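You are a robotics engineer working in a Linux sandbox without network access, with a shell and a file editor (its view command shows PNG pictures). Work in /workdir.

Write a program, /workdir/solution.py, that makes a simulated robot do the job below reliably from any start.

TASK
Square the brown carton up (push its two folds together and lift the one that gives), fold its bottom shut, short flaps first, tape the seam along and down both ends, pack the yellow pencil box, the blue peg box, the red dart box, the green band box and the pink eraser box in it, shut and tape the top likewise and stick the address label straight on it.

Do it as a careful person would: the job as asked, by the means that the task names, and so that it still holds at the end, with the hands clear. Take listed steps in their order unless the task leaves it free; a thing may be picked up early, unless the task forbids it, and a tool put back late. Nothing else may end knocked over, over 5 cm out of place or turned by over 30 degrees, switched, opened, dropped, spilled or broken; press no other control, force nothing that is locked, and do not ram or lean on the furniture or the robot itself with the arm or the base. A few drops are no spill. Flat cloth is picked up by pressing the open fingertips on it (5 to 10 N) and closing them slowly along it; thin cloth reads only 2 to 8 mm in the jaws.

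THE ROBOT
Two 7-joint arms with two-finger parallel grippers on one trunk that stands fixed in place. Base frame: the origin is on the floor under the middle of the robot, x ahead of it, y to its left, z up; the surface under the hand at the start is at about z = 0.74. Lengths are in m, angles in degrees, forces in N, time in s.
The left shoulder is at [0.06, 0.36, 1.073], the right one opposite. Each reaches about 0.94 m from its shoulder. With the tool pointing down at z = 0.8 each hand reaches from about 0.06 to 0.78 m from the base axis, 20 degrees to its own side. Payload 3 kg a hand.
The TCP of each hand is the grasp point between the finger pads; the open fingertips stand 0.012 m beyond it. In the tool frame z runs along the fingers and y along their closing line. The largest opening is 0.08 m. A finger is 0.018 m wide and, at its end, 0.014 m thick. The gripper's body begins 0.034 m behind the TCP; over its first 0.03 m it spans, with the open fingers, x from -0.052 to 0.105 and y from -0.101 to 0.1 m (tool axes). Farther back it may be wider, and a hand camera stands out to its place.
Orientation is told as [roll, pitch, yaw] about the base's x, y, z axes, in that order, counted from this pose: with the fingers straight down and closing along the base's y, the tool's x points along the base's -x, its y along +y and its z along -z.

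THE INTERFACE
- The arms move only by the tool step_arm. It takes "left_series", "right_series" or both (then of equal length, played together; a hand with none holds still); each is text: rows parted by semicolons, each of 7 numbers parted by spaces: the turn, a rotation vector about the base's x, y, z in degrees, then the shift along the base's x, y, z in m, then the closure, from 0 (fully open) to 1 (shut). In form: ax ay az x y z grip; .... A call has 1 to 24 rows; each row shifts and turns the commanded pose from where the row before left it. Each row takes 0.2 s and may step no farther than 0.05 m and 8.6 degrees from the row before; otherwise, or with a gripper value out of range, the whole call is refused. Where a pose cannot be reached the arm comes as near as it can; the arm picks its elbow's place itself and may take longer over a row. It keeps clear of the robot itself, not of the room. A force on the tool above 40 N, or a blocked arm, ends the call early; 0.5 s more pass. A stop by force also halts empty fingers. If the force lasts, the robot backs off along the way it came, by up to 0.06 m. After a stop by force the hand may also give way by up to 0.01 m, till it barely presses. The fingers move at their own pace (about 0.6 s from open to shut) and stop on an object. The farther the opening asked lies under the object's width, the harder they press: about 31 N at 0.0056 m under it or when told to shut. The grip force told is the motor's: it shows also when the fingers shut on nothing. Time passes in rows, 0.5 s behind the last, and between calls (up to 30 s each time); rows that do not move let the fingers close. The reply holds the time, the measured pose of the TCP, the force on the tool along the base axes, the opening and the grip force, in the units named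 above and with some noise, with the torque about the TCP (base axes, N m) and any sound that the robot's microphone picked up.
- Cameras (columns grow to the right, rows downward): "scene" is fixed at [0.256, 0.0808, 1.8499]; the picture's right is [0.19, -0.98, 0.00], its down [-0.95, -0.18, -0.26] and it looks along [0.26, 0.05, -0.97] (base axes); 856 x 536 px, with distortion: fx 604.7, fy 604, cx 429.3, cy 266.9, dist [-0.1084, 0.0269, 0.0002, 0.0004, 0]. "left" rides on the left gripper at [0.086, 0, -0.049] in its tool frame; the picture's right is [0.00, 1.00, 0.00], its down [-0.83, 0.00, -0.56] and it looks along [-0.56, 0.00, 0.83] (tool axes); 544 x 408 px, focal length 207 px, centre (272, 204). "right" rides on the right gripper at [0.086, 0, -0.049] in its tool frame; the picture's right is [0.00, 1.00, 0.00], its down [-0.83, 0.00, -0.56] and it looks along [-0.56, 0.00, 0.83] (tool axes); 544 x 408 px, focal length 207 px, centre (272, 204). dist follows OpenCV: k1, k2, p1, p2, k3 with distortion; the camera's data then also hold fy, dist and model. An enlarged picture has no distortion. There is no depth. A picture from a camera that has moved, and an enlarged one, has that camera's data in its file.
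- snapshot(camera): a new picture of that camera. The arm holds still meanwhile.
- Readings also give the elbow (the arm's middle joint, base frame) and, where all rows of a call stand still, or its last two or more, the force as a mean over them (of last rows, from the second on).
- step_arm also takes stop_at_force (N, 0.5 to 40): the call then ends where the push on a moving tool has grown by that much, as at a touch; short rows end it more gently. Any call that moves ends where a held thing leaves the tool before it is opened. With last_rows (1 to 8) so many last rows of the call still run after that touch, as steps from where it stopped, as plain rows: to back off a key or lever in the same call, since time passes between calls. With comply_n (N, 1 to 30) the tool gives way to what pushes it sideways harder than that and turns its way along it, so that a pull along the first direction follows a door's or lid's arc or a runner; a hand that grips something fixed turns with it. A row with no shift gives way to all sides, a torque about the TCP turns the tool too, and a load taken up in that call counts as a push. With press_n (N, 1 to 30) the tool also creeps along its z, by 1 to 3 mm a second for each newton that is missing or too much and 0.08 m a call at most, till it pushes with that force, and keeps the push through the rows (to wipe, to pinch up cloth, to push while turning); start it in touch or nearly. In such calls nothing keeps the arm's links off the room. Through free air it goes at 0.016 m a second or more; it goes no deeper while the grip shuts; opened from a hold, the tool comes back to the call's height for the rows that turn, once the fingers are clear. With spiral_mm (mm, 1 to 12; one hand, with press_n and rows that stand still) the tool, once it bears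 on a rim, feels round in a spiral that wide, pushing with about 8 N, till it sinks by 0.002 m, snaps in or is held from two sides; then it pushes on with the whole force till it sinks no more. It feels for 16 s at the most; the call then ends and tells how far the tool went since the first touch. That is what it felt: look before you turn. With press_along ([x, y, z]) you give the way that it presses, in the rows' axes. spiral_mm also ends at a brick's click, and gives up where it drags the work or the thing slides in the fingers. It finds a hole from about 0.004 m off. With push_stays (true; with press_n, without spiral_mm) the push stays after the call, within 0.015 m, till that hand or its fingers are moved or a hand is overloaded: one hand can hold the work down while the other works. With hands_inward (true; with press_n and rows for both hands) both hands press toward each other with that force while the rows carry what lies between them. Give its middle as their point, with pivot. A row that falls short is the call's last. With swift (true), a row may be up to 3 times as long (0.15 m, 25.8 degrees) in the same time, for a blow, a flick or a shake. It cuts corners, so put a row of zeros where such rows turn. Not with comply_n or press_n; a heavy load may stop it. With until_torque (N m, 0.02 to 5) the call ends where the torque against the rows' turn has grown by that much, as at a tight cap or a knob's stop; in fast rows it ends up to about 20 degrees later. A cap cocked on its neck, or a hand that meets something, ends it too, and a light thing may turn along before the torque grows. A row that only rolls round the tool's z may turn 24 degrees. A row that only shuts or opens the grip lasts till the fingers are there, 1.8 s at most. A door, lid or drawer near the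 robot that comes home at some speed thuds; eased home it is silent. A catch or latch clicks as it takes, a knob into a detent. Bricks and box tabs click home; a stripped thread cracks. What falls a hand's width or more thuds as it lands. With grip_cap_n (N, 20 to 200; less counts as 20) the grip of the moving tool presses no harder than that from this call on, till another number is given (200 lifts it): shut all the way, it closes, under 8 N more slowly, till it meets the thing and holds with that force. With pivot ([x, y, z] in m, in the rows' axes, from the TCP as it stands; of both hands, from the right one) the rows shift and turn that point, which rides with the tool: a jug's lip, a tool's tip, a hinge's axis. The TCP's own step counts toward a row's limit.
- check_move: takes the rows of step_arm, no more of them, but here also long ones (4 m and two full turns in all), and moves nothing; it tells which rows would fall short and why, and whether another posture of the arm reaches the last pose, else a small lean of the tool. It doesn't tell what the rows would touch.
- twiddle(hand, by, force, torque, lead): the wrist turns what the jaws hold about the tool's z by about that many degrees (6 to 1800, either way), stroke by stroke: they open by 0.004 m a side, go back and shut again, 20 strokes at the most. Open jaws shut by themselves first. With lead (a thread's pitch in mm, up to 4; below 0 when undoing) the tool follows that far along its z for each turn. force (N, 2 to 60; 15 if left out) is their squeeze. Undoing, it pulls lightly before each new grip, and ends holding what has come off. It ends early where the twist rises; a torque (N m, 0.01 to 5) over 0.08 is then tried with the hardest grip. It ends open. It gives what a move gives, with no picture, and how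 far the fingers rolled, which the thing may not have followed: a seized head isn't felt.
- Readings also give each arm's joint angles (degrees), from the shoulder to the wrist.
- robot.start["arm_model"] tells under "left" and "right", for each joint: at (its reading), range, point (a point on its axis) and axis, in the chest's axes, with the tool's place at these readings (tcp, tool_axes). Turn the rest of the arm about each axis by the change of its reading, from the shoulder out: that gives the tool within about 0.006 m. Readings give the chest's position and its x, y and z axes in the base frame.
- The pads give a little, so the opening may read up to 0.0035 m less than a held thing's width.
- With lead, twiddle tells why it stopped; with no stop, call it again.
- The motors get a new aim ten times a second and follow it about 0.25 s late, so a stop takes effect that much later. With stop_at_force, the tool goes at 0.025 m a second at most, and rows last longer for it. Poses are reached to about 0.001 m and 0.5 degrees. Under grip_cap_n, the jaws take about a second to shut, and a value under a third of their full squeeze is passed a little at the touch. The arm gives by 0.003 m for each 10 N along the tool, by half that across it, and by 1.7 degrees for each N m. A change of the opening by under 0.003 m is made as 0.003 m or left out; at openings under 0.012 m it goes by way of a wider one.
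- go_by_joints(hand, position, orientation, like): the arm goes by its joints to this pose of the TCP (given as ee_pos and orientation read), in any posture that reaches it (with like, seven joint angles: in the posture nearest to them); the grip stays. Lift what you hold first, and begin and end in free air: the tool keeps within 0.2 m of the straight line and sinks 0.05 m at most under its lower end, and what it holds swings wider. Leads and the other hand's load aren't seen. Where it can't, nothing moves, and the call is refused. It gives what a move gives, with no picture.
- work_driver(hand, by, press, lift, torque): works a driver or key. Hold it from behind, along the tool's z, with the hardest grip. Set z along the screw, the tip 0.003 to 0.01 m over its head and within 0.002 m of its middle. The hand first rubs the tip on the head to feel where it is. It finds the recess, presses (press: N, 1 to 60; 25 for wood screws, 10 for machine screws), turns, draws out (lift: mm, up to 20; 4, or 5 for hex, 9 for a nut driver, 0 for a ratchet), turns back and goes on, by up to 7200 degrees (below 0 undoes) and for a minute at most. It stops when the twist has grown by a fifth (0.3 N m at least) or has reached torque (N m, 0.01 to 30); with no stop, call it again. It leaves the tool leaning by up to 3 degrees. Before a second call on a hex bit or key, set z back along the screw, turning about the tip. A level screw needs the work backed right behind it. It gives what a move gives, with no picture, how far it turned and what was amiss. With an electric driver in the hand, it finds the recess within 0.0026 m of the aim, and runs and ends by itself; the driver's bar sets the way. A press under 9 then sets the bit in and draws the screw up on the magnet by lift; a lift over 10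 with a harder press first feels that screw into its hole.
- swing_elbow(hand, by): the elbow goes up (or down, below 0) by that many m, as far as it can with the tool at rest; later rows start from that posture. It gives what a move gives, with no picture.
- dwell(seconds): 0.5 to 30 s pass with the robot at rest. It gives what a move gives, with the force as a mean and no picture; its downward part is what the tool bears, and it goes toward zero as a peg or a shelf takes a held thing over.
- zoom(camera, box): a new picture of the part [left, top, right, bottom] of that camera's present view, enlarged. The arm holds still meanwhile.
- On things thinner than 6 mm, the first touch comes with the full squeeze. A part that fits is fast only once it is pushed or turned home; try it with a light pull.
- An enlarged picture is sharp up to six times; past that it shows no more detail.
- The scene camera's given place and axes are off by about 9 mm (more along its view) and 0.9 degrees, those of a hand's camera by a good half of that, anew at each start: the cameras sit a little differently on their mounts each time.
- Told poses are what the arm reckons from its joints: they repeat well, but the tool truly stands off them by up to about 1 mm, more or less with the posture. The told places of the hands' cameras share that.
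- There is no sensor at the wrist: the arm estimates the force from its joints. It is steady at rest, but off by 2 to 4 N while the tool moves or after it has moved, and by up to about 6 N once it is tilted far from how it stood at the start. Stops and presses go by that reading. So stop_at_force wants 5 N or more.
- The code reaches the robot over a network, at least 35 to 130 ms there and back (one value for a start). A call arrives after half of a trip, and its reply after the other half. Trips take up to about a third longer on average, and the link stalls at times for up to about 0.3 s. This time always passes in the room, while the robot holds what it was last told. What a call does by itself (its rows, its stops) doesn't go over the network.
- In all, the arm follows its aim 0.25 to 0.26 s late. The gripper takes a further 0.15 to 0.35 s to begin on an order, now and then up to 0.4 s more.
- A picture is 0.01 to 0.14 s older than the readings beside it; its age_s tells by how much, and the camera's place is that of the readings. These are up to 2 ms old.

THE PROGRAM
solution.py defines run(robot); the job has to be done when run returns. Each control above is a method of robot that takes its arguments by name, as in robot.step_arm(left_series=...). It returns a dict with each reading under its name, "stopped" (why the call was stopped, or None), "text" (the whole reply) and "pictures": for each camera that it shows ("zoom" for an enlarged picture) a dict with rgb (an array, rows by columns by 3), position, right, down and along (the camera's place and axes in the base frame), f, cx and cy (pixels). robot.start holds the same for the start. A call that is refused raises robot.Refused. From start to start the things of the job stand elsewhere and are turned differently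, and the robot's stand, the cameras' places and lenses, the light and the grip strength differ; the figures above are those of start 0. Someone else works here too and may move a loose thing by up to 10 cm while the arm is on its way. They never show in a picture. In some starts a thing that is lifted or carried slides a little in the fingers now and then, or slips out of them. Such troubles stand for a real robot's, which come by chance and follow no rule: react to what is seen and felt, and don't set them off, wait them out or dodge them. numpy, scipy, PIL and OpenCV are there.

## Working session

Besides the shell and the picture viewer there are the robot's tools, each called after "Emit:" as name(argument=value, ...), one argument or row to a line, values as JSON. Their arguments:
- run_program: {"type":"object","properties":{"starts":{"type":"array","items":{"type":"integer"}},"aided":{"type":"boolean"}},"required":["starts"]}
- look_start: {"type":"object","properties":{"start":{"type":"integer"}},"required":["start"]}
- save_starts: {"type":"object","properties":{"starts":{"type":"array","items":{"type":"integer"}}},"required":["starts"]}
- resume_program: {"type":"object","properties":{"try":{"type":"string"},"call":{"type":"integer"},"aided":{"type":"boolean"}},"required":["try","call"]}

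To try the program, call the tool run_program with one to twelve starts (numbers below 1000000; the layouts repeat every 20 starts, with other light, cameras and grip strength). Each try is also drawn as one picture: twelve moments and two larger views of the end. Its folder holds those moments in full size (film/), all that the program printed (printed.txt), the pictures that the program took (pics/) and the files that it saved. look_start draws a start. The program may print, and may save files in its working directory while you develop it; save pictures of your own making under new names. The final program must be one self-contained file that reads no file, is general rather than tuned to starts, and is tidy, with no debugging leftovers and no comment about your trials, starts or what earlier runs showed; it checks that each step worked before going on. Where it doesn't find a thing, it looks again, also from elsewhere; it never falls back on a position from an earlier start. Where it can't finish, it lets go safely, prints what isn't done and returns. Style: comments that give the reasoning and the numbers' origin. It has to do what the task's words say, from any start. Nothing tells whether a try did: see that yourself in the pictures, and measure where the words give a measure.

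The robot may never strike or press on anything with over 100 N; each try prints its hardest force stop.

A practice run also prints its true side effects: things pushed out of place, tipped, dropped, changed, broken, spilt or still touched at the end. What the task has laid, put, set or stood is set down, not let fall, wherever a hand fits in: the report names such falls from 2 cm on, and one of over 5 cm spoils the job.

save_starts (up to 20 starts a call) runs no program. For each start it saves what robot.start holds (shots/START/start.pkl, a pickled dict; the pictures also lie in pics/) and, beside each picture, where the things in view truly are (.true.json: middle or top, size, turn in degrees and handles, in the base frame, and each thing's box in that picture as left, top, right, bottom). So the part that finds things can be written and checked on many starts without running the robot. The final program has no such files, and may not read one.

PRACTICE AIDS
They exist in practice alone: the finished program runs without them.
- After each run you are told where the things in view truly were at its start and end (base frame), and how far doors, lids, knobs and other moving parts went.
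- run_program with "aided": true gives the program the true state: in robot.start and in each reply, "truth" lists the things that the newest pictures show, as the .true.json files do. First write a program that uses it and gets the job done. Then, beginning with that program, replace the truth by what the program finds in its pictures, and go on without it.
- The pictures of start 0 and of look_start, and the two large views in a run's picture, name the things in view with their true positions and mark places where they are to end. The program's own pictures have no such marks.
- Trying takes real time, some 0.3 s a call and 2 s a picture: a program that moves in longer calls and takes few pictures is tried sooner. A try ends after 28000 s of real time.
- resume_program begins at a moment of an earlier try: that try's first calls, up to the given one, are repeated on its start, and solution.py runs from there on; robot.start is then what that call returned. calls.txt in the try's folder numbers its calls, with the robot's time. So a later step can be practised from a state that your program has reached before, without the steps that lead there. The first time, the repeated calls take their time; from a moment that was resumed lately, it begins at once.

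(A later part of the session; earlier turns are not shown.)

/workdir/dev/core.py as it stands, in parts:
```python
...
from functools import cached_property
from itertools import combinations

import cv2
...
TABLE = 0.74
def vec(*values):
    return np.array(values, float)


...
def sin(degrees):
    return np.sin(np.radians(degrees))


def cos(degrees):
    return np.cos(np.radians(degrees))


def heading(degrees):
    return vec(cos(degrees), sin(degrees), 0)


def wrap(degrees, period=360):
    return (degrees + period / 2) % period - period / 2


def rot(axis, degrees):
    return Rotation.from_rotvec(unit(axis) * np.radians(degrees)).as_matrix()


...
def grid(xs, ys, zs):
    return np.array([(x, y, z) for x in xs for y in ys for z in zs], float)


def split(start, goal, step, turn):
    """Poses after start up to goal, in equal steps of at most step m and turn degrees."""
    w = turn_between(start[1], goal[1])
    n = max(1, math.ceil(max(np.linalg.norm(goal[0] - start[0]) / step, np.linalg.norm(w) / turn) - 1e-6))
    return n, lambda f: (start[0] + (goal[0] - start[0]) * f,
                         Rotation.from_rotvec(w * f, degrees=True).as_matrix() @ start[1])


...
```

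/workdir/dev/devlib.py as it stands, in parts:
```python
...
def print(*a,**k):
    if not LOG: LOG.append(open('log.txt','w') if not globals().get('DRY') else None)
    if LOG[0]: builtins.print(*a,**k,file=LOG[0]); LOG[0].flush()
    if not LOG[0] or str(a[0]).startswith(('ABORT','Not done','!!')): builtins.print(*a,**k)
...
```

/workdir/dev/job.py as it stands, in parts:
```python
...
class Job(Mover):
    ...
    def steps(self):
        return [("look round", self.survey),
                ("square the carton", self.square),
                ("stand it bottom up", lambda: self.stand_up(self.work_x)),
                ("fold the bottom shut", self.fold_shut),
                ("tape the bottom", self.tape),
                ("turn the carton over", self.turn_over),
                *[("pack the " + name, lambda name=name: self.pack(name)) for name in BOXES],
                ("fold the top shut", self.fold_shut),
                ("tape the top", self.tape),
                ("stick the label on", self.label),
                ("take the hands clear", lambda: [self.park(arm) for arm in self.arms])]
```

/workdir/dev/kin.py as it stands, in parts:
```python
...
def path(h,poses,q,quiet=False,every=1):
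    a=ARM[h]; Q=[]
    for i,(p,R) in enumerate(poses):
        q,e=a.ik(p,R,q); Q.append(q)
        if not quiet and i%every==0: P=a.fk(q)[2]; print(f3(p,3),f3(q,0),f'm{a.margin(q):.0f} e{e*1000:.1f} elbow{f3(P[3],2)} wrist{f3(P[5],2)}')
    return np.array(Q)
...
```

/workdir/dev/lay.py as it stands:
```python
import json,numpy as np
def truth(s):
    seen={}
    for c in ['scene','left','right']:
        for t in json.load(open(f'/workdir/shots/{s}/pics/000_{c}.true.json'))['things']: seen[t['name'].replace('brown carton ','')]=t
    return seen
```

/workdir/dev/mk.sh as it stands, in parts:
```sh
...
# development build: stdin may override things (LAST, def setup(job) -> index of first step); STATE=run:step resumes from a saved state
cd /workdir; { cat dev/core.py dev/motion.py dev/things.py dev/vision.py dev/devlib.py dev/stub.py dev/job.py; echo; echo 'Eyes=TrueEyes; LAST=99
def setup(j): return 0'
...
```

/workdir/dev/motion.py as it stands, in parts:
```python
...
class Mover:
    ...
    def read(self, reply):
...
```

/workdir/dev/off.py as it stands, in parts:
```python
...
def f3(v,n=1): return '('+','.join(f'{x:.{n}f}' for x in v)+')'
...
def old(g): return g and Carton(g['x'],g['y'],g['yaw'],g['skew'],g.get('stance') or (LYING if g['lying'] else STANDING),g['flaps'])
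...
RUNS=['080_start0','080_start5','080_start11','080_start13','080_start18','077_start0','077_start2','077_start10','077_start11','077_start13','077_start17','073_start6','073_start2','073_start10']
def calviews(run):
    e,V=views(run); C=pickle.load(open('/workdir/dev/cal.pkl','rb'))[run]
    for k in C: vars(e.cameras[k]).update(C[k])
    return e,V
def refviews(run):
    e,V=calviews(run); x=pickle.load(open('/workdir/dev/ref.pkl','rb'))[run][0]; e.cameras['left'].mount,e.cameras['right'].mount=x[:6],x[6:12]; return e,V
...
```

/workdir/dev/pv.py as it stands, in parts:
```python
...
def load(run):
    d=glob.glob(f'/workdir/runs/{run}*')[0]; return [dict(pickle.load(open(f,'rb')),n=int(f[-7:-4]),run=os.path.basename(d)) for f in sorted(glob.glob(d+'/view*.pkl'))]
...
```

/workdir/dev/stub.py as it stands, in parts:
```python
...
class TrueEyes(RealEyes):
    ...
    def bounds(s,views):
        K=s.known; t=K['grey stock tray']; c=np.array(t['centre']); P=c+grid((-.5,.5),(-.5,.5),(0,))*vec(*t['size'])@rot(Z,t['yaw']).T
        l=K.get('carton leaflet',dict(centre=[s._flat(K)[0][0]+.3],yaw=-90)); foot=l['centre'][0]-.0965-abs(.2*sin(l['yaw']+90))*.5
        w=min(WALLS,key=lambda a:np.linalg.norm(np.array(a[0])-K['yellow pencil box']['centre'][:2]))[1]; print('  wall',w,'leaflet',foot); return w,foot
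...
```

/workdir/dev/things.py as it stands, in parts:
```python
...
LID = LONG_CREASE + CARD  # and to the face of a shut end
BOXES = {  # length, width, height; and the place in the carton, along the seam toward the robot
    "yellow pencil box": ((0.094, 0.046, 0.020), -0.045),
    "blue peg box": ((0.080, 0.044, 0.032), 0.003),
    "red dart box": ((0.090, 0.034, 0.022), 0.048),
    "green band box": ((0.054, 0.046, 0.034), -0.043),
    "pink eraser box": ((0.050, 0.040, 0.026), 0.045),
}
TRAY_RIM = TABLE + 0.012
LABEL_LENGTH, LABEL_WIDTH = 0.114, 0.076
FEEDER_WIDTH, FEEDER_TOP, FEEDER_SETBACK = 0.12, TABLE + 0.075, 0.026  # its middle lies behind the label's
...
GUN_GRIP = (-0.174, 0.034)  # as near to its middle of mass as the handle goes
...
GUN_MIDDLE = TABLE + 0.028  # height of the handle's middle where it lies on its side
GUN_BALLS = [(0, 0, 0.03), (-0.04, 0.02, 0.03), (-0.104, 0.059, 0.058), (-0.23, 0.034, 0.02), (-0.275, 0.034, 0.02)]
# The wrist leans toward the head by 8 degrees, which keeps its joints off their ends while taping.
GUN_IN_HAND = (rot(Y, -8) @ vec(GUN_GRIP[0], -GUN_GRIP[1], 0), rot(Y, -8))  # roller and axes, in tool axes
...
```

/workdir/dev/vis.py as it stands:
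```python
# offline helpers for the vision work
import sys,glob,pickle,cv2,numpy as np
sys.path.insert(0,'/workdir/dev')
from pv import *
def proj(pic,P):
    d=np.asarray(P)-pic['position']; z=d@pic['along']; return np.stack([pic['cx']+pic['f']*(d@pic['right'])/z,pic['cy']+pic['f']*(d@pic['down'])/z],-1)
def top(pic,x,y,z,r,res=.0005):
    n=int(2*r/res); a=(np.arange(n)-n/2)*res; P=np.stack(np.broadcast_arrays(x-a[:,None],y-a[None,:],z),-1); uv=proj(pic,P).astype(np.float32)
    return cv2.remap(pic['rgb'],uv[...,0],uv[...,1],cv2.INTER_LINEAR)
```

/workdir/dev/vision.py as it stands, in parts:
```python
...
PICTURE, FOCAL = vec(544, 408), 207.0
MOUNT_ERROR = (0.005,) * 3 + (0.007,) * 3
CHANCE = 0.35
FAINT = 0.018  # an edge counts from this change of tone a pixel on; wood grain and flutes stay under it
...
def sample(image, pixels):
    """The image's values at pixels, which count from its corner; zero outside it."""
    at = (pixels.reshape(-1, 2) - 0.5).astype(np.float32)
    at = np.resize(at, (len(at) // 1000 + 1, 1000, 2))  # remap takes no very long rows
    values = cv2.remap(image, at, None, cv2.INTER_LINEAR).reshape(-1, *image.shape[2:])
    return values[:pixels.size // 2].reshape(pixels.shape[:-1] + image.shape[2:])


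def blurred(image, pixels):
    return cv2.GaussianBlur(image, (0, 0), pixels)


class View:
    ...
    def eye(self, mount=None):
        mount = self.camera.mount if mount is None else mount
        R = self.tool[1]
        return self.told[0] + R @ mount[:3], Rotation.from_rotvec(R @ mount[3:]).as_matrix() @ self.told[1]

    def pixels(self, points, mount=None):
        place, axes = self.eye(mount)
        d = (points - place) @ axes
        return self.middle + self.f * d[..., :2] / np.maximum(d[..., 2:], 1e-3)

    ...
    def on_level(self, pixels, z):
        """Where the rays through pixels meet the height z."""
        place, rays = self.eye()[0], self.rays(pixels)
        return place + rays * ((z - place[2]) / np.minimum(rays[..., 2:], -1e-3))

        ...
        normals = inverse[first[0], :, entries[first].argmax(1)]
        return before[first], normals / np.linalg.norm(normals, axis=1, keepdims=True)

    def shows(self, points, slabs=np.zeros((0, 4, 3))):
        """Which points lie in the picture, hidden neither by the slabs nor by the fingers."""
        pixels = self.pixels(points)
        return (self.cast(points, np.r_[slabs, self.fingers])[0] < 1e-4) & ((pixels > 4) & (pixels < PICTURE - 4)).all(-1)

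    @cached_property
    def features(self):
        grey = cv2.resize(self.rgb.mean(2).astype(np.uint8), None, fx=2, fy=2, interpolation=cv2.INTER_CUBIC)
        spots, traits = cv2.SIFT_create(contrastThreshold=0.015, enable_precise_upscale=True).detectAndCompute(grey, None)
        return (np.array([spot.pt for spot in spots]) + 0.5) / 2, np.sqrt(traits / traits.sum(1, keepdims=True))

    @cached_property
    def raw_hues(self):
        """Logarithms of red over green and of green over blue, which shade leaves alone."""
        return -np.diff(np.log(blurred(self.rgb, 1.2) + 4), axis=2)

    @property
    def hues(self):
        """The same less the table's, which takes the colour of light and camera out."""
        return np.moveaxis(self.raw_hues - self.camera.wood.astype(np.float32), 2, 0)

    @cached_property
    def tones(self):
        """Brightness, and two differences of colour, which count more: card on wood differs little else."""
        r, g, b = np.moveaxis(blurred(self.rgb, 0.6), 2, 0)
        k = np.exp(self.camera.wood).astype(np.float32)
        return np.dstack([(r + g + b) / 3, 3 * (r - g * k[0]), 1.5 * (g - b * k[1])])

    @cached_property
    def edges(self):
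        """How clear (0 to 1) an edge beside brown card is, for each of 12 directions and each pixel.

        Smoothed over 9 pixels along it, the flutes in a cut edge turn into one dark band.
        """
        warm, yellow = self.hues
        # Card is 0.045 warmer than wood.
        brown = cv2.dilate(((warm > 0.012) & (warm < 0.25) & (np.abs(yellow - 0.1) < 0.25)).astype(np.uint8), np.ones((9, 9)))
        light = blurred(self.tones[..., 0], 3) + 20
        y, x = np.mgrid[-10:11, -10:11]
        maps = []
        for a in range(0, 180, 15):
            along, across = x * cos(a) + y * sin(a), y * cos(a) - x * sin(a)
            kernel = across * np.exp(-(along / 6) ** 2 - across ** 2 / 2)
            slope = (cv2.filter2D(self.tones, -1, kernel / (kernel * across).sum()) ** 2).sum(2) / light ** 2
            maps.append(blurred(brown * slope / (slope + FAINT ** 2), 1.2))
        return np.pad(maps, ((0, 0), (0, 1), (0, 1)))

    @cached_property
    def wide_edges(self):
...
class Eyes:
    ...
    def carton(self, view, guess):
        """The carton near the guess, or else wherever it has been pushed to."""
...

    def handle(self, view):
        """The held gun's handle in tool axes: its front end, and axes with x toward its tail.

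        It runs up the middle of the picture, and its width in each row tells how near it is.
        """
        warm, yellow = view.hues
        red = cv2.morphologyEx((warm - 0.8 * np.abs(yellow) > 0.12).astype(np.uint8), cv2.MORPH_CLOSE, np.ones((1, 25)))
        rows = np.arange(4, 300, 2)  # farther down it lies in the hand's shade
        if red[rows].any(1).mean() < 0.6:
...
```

```bash
cd /workdir; python3 - <<'E'
exec(open('/workdir/dev/off.py').read())
import os
for d in sorted(glob.glob('/workdir/runs/0[67]*')+glob.glob('/workdir/runs/08*')):
    if not glob.glob(d+'/view*.pkl'): continue
    last={}; out=[]
    for v in load(os.path.basename(d)):
        for k,t in v['truth'].items():
            if 'centre' not in t or 'flap' in k or 'wall' in k or k=='brown carton': continue
            c=np.array(t['centre'])
            if k in last and np.linalg.norm(c-last[k])>.008:
                if not(k in v['step'] or (k in BOXES and c[1]<.15) or ('gun' in k and v['n']>15) or ('label' in k and 'label' in v['step'])): out.append(f"{k}@{v['n']} {f3((c-last[k])*1e3,0)}")
            last[k]=c
    if out: print(os.path.basename(d),out[:4])
from lay import truth
L=np.array([truth(i)['address label']['centre'][:2]+[truth(i)['address label']['yaw']] for i in range(20) if 'address label' in truth(i)]); print(len(L),L.min(0),L.max(0))
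L=np.array([truth(i)['grey stock tray']['centre'][:2] for i in range(20) if 'grey stock tray' in truth(i)]); print(len(L),L.min(0),L.max(0))
L=np.array([truth(i)['carton leaflet']['centre'][:2]+[truth(i)['carton leaflet']['yaw']] for i in range(20) if 'carton leaflet' in truth(i)]); print(len(L),L.min(0),L.max(0))
E
```

```text
063_start8 ['blue peg box@23 (4,-13,0)', 'red dart box@23 (5,-13,0)', 'green band box@23 (4,-14,0)', 'pink eraser box@23 (5,-12,0)']
065_start8 ['red tape gun@3 (0,30,0)']
066_start8 ['red tape gun@3 (0,26,0)']
073_start0 ['blue peg box@25 (8,-11,0)', 'red dart box@25 (8,-10,0)', 'green band box@25 (7,-10,0)', 'pink eraser box@25 (8,-11,0)']
073_start10 ['blue peg box@23 (0,13,0)', 'red dart box@23 (0,13,0)', 'green band box@23 (0,13,0)', 'pink eraser box@23 (0,13,0)']
073_start2 ['blue peg box@23 (-16,5,0)', 'red dart box@23 (-17,4,0)', 'green band box@23 (-15,6,0)', 'pink eraser box@23 (-15,5,0)']
073_start6 ['blue peg box@25 (2,-12,0)', 'red dart box@25 (2,-12,0)', 'green band box@25 (1,-11,0)', 'pink eraser box@25 (2,-10,0)']
20 [   0.403   -0.536 -105.   ] [  0.625  -0.353 -61.   ]
16 [0.401 0.325] [0.729 0.495]
9 [   0.728   -0.055 -105.   ] [  0.874   0.053 -83.   ]
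```

```bash
cd /workdir; python3 - <<'E'
t=open('dev/vision.py').read()
t=t.replace('''    @cached_property
    def tones(self):''','''    @cached_property
    def tint(self):
        """Each pixel's colour as a complex number: its angle tells the hue, its size how far it is from grey."""
        warm, yellow = self.hues
        return warm + 1j * yellow + WOOD_TINT

    def tinted(self, angle, least, most=9):
        return (np.abs(wrap(np.angle(self.tint, deg=True) - angle)) < 16) & (np.abs(self.tint) > least) & (np.abs(self.tint) < most)

    def patches(self, mask, z, least, most):
        """Hulls (pixels) and middles of the mask's patches that cover least to most m² at the height z, largest first."""
        mask = cv2.morphologyEx(mask.astype(np.uint8), cv2.MORPH_CLOSE, np.ones((3, 3)))
        found = []
        for contour in cv2.findContours(mask, cv2.RETR_EXTERNAL, cv2.CHAIN_APPROX_SIMPLE)[0]:
            hull = cv2.convexHull(contour)[:, 0] + 0.5
            m = cv2.moments(self.on_level(hull, z)[:, :2].astype(np.float32))
            if least < m["m00"] < most:
                found.append((m["m00"], hull, vec(m["m10"] / m["m00"], m["m01"] / m["m00"], z)))
        return [patch[1:] for patch in sorted(found, key=lambda patch: -patch[0])]

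    def fit(self, hulls, shapes, start):
        """Place and turn (x, y, yaw) that bring the outlines of some sets of points onto as many hulls; and the miss in m."""
        ways = heading_2d(np.arange(0, 360, 10))
        tips = [hull[(hull @ ways.T).argmax(0)] for hull in hulls]
        whole = np.concatenate([((tip > 2) & (tip < PICTURE - 2)).all(1) for tip in tips])
        scale = (start * vec(1, 1, 0) + shapes[0].mean(0) - self.eye()[0]) @ self.eye()[1][:, 2] / self.f

        def misses(x):
            drawn = [self.pixels(shape @ rot(Z, x[2]).T + x * vec(1, 1, 0)) for shape in shapes]
            return scale * whole * np.concatenate([(d @ ways.T).max(0) - (tip * ways).sum(1) for d, tip in zip(drawn, tips)])

        fit = least_squares(misses, start, loss="soft_l1", f_scale=0.001, x_scale=vec(0.001, 0.001, 1), max_nfev=30)
        return fit.x, np.abs(fit.fun[whole]).mean() if whole.mean() > 0.8 else np.inf

    @cached_property
    def tones(self):''')
t=t.replace("CHANCE = 0.35","WOOD_TINT = 0.08 + 0.24j\nCHANCE = 0.35")
t=t.replace("def blurred(image","def heading_2d(degrees):\n    return np.c_[cos(degrees), sin(degrees)]\n\n\ndef blurred(image")
open('dev/vision.py','w').write(t)
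E
python3 - <<'E'
exec(open('/workdir/dev/off.py').read())
D=[]; ims=[]
for r in RUNS:
    e,V=refviews(r)
    for v in V:
        t=v.rec['truth'].get('red tape gun')
        if t and v.rec.get('kind')=='gun' and t['tilt']==0:
            P=v.patches(v.tinted(4,.4),.78,.0015,.008); c=np.array(t['centre']); R=rot(Z,t['yaw'])
            g=c+R@vec(.138+GUN_GRIP[0],-.052+GUN_GRIP[1],0); g[2]=0
            P.sort(key=lambda p:p[1][0])
            if len(P)==2: D.append((v,g,R,[p[0] for p in P]))
            else: print(r,v.rec['n'],len(P))
ways=heading_2d(np.arange(0,360,10))
def shapes(x):
    a,b,w,lo,hi,y0,r,hx,hy,hr,hz=x
    ball=np.array([(cos(p)*cos(q),sin(p)*cos(q),sin(q)) for p in range(0,360,30) for q in (-60,-30,0,30,60)])
    return [(grid((a+r,b-r),(y0-w/2+r,y0+w/2-r),(lo+r,hi-r))[:,None]+ball*r).reshape(-1,3), np.c_[heading_2d(np.arange(0,360,15))*hr+(hx,hy),np.full(24,hz)]]
def f(x):
    S=shapes(x); return np.concatenate([(v.pixels(s@R.T+g)@ways.T).max(0)-(h@ways.T).max(0) for v,g,R,H in D for s,h in zip(S,H)]+[(x-x0)*300])
x0=vec(-.115,.012,.022,.752,.784,0,.004,.07,.025,.032,.796)
s=least_squares(f,x0,loss='soft_l1',x_scale=.001); print(len(D),s.x,np.abs(s.fun).mean())
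for S in ([shapes(s.x)[0]],shapes(s.x)):
  E=[]
  for v,g,R,H in D:
    yaw=np.degrees(np.arctan2(R[1,0],R[0,0])); x,m=v.fit(H[:len(S)],S,vec(g[0],g[1],yaw)); E.append(vec(*((x[:2]-g[:2])*1e3),x[2]-yaw,m*1e3))
  print(np.mean(E,0),np.std(E,0),np.abs(E).max(0))
E
```

```text
18 [-0.117   0.0173  0.0216  0.7672  0.7796  0.      0.0062  0.0724  0.0271  0.0359  0.7937] 0.8876856709113778
[-0.1643  0.0595  0.0139     inf] [0.7254 0.6168 0.287     nan] [1.5331 1.1116 0.5741    inf]
[-0.1002  0.0111 -0.0205     inf] [0.5974 0.6166 0.2865    nan] [1.2818 1.0562 0.6167    inf]
numpy/_core/_methods.py:190: RuntimeWarning: invalid value encountered in subtract
  x = asanyarray(arr - arrmean)
```

```bash
cd /workdir; python3 - <<'E'
t=open('dev/things.py').read()
a=t.index('BOXES = {'); b=t.index('TRAY_RIM')
t=t[:a]+'''# Length, width, height; the hue and least depth of its colour; its place in the carton, along the seam toward the robot.
BOXES = {
    "yellow pencil box": ((0.094, 0.046, 0.020), (84, 0.6), -0.045),
    "blue peg box": ((0.080, 0.044, 0.032), (-132, 0.4), 0.003),
    "red dart box": ((0.090, 0.034, 0.022), (5, 0.4), 0.048),
    "green band box": ((0.054, 0.046, 0.034), (150, 0.3), -0.043),
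    "pink eraser box": ((0.050, 0.040, 0.026), (-28, 0.2), 0.045),
}
'''+t[b:]
t=t.replace('''# The wrist leans''','''# Its red parts as it lies, from the table under the grip: the handle's upper half and the face of the hub.
GUN_RED = [grid((-0.116, 0.016), (-0.01, 0.01), (TABLE + 0.028, TABLE + 0.039)),
           np.array([vec(0.0724, 0.027, TABLE + 0.054) + 0.036 * heading(a) for a in range(0, 360, 15)])]
# The wrist leans''')
open('dev/things.py','w').write(t)
t=open('dev/vision.py').read()
a=t.index('    def handle(')
t=t[:a]+'''    def bounds(self, views):
        """From a chart of the table: y of the wall, x of the leaflet's foot, and the spots that the tray covers."""
        xs, ys = np.arange(0.3, 0.95, 0.005), np.arange(-0.12, 0.8, 0.005)
        spots = grid(xs, ys, (TABLE,))
        seen = np.ma.masked_all((len(views), len(spots), 2))
        for k, view in enumerate(views):
            shown = view.shows(spots)
            seen[k, shown] = sample(np.dstack([view.tint.real, view.tint.imag]), view.pixels(spots[shown]))
        # The median leaves out what stands over the table, as that covers other spots in each view.
        tint = (np.ma.median(seen, 0).filled(9) @ (1, 1j)).reshape(len(xs), len(ys))

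        def solid(mask):
            return cv2.morphologyEx(mask.astype(np.uint8), cv2.MORPH_OPEN, np.ones((3, 3))) > 0

        x, y, _ = spots.T.reshape(3, *tint.shape)
        wood = solid(np.abs(tint - WOOD_TINT) < 0.09) & (x > 0.42)
        wall = ys[wood.sum(0) > 8].max(initial=0.51)  # it rises from the table's left edge
        white = solid(np.abs(tint) < 0.08) & (x > 0.58) & (y < 0.12)
        tray = solid(np.abs(tint - TRAY_TINT) < 0.07) & (y > 0.1) & (y < wall - 0.01) & (x > 0.34)
        return wall, x[white].min() - 0.005 if white.any() else 0.62, spots[tray.ravel()]

    def gun(self, view):
        """The spot to grip the lying gun by, and the way toward its head."""
        patches = view.patches(view.tinted(4, 0.4), TABLE + 0.04, 0.0015, 0.008)
        for handle, hub in permutations(patches, 2):
            ahead, usual = hub[1] - handle[1], GUN_RED[1].mean(0) - GUN_RED[0].mean(0)
            if abs(np.linalg.norm(ahead) - np.linalg.norm(usual)) < 0.025:
                yaw = bearing(ahead) - bearing(usual)
                x, miss = view.fit([handle[0], hub[0]], GUN_RED, vec(*(handle[1] + heading(yaw) * 0.05)[:2], yaw))
                if miss < 0.003:
                    return vec(x[0], x[1], GUN_MIDDLE), heading(x[2])

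    def box(self, view, name):
        """A box's middle, the way of its length and its size as it lies, on any of its faces."""
        (a, b, c), colour, _ = BOXES[name]
        fits = [(0.003, None)]
        for hull, middle in view.patches(view.tinted(*colour), TABLE + 0.02, 0.6 * b * c, 2.5 * a * b)[:3]:
            # After a slip it may lie on its side or on another box, but a poor fit is the likelier reason.
            for size, base, doubt in (((a, b, c), 0.004, 0), ((a, c, b), 0.004, 0.0003), ((b, c, a), 0.004, 0.0003),
                                      ((a, b, c), 0.03, 0.0005)):
                z = TABLE + base + size[2] / 2
                corners = grid((-0.5, 0.5), (-0.5, 0.5), (-0.5, 0.5)) * size + Z * z
                for yaw in (0, 60, 120):
                    x, miss = view.fit([hull], [corners], vec(*middle[:2], yaw))
                    fits.append((miss + doubt, (vec(x[0], x[1], z), heading(x[2]), size)))
        self.fits = sorted(f[0] for f in fits)  # DEV
        return min(fits, key=lambda fit: fit[0])[1]

    def inside(self, view, carton, name):
        """Whether a box's colour shows in the carton."""
        spots = carton.centre + grid(np.arange(-0.09, 0.09, 0.002), np.arange(-0.06, 0.06, 0.002), (-0.015,)) @ carton.axes.T
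        return sample(view.tinted(*BOXES[name][1]).astype(np.float32), view.pixels(spots)).sum() * 0.002 ** 2 > 1.5e-4

    def label(self, view, z):
        """The middle of the label that lies at the height z, and the way of its length."""
        light = blurred(view.rgb.mean(2), 0.8)
        fits = [(0.003, None)]
        corners = grid((-LABEL_LENGTH / 2, LABEL_LENGTH / 2), (-LABEL_WIDTH / 2, LABEL_WIDTH / 2), (z,))
        for level in np.percentile(light, 99.5) * vec(0.55, 0.7, 0.85):  # it is the whitest thing, but may lie in shade
            area = LABEL_LENGTH * LABEL_WIDTH
            for hull, middle in view.patches((np.abs(view.tint) < 0.11) & (light > level), z, 0.85 * area, 1.15 * area):
                for yaw in (0, 60, 120):
                    x, miss = view.fit([hull], [corners], vec(*middle[:2], yaw))
                    fits.append((miss, (vec(x[0], x[1], z), heading(wrap(x[2], 180)))))
        self.fits = sorted(f[0] for f in fits)  # DEV
        return min(fits, key=lambda fit: fit[0])[1]

    def taped(self, view, spots, across):
        """Whether each spot differs from the card on both sides of it, as tape does: it is orange, or it glares."""
        tones = np.dstack([view.tint.real, view.tint.imag, 0.4 * np.log(blurred(view.rgb.mean(2), 1.2) + 4)])
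        seen = sample(tones, view.pixels(spots + across * vec(-0.01, 0.01, -0.042, 0.042)[:, None, None]))
        return np.linalg.norm(seen[:2] - seen[2:], axis=2).min(0) > 0.1

'''+t[a:]
t=t.replace("WOOD_TINT = 0.08 + 0.24j\n","WOOD_TINT, TRAY_TINT = 0.08 + 0.24j, -0.13 - 0.06j\n")
open('dev/vision.py','w').write(t)
c=open('dev/core.py').read()
c=c.replace('import combinations\n','import combinations, permutations\n').replace('def wrap(','def bearing(way):\n    return np.degrees(np.arctan2(way[1], way[0]))\n\n\ndef wrap(')
open('dev/core.py','w').write(c)
E
cat > dev/tfind.py <<'E'
exec(open('/workdir/dev/off.py').read())
from collections import defaultdict
from lay import truth
W=[.69,.548,.698,.645,.65,.545,.555,.605,.547,.55,.592,.548,.54,.548,.55,.592,.586,.54,.52,.64]
G=defaultdict(list)
for r in [r for r in RUNS if len(sys.argv)<2 or any(a in r for a in sys.argv[1:])]:
    e,V=calviews(r); K={}; S=[v for v in V if v.rec['step']=='look round']
    for v in S: K.update(v.rec['truth'])
    w,l,tray=e.bounds(S); t=K['grey stock tray']; P=np.array(t['centre'])+grid((-.5,.5),(-.5,.5),(0,))*vec(*t['size'])@rot(Z,t['yaw']).T; L=K.get('carton leaflet')
    foot=L and min((np.array(L['centre'])-heading(L['yaw']+90)*.0965+heading(L['yaw'])*k)[0] for k in(-.12,.12))
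    print(r,f"wall {(w-W[int(r.split('start')[1])%20])*1e3:.0f} leaflet {l:.3f}",L and f'{(l-foot)*1e3:.0f}',f"tray {(tray[:,1].min()-P[:,1].min())*1e3:.0f}",f3((tray.mean(0)-t['centre'])[:2]*1e3,0),'gun',''.join('x' if e.gun(v) else '.' for v in S),'label',''.join('x' if e.label(v,FEEDER_TOP) else '.' for v in S),'boxes',[sum(e.box(v,n) is not None for n in BOXES) for v in S[3:]])
    for v in V:
        k=v.rec.get('kind',''); a=v.rec.get('answer'); n=v.rec['n']
        if k=='gun': o=e.gun(v); m=0
        elif k in BOXES: o=e.box(v,k); m=e.fits[0]
        elif k=='label': o=e.label(v,a[0][2] if a else FEEDER_TOP); m=e.fits[0]
        elif k=='carton' and a and 'pack' in v.rec['step']:
            I=[e.inside(v,old(a),b) for b in BOXES]; i=list(BOXES).index(v.rec['step'][9:])
            if not I[i] or any(I[i+1:]): print('  inside',n,i,I)
            continue
        else: continue
        if o is None: print('  none',k,n); continue
        if a is None: continue
        G[k].append(vec(*(o[0]-a[0])*1e3,wrap(bearing(o[1])-bearing(a[1]),180),m*1e3))
        if np.abs(G[k][-1][:4]).max()>4: print('  BAD',k,n,f3(G[k][-1]))
for k,D in G.items(): print(k,len(D),f3(np.mean(D,0)),f3(np.std(D,0)),f3(np.abs(D).max(0)))
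E
time python3 dev/tfind.py
```

```text
080_start0 wall 0 leaflet 0.805 None tray 17 (24,-25) gun xxxx.. label x..... boxes [2, 0, 0]
080_start5 wall -5 leaflet 0.640 -1 tray 17 (25,6) gun x.x... label x..... boxes [1, 0, 1]
  none label 57
080_start11 wall -13 leaflet 0.735 None tray 11 (-19,-15) gun x.xx.. label x.x... boxes [2, 0, 2]
080_start13 wall -3 leaflet 0.770 None tray 18 (-16,-16) gun x..x.. label x.x... boxes [4, 0, 2]
  none gun 19
  none gun 55
080_start18 wall 20 leaflet 0.695 4 tray 14 (32,-27) gun x.xx.. label x..... boxes [3, 0, 3]
077_start0 wall 0 leaflet 0.805 None tray 17 (25,-26) gun xxxx.. label x..... boxes [2, 0, 0]
077_start2 wall -8 leaflet 0.775 None tray 20 (-29,-8) gun xxxx.. label x.xxx. boxes [0, 0, 2]
077_start10 wall -2 leaflet 0.630 3 tray 12 (-30,-10) gun x.xx.. label x..... boxes [3, 0, 1]
077_start11 wall -8 leaflet 0.735 None tray 11 (-20,-14) gun x.xx.. label x.x... boxes [2, 0, 2]
077_start13 wall -3 leaflet 0.770 None tray 13 (-15,-16) gun x.xx.. label x.x... boxes [3, 0, 2]
077_start17 wall -5 leaflet 0.695 None tray 14 (0,-38) gun x.xx.. label x.x... boxes [4, 0, 2]
073_start6 wall -10 leaflet 0.785 None tray 14 (12,-33) gun ...... label x.x... boxes [1, 0, 1]
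  BAD gun 16 (5.3,2.9,0.0,-0.3,0.0)
  BAD gun 17 (5.8,2.8,0.0,0.2,0.0)
  BAD gun 18 (5.3,2.6,0.0,0.4,0.0)
073_start2 wall -8 leaflet 0.775 None tray 25 (-29,-8) gun xxxx.. label x.xxx. boxes [0, 0, 2]
  BAD gun 16 (6.8,0.2,0.0,0.2,0.0)
073_start10 wall -2 leaflet 0.630 3 tray 12 (-30,-10) gun x.xx.. label x..... boxes [1, 0, 1]
gun 17 (1.4,0.5,0.0,0.1,0.0) (2.6,1.1,0.0,0.3,0.0) (6.8,2.9,0.0,0.9,0.0)
yellow pencil box 8 (0.3,0.2,0.0,0.1,1.3) (0.8,0.9,0.0,0.4,0.0) (1.6,1.6,0.0,0.6,1.4)
blue peg box 8 (0.1,-0.4,0.0,0.1,0.9) (0.8,0.8,0.0,0.3,0.1) (1.7,2.0,0.0,0.5,1.1)
red dart box 8 (0.5,-0.3,0.0,0.1,1.1) (0.8,0.8,0.0,0.3,0.1) (1.7,1.8,0.0,0.6,1.1)
green band box 8 (-0.0,-0.6,0.0,-0.0,0.6) (0.6,1.1,0.0,0.4,0.1) (0.8,2.8,0.0,0.5,0.7)
pink eraser box 7 (0.1,-0.6,0.0,0.0,0.7) (0.7,1.0,0.0,0.4,0.1) (1.3,2.6,0.0,0.7,0.8)
label 2 (-0.1,-0.4,0.0,-0.2,0.9) (0.2,0.1,0.0,0.0,0.6) (0.3,0.6,0.0,0.2,1.5)
real	0m42.555s
user	0m43.109s
sys	0m0.885s
```

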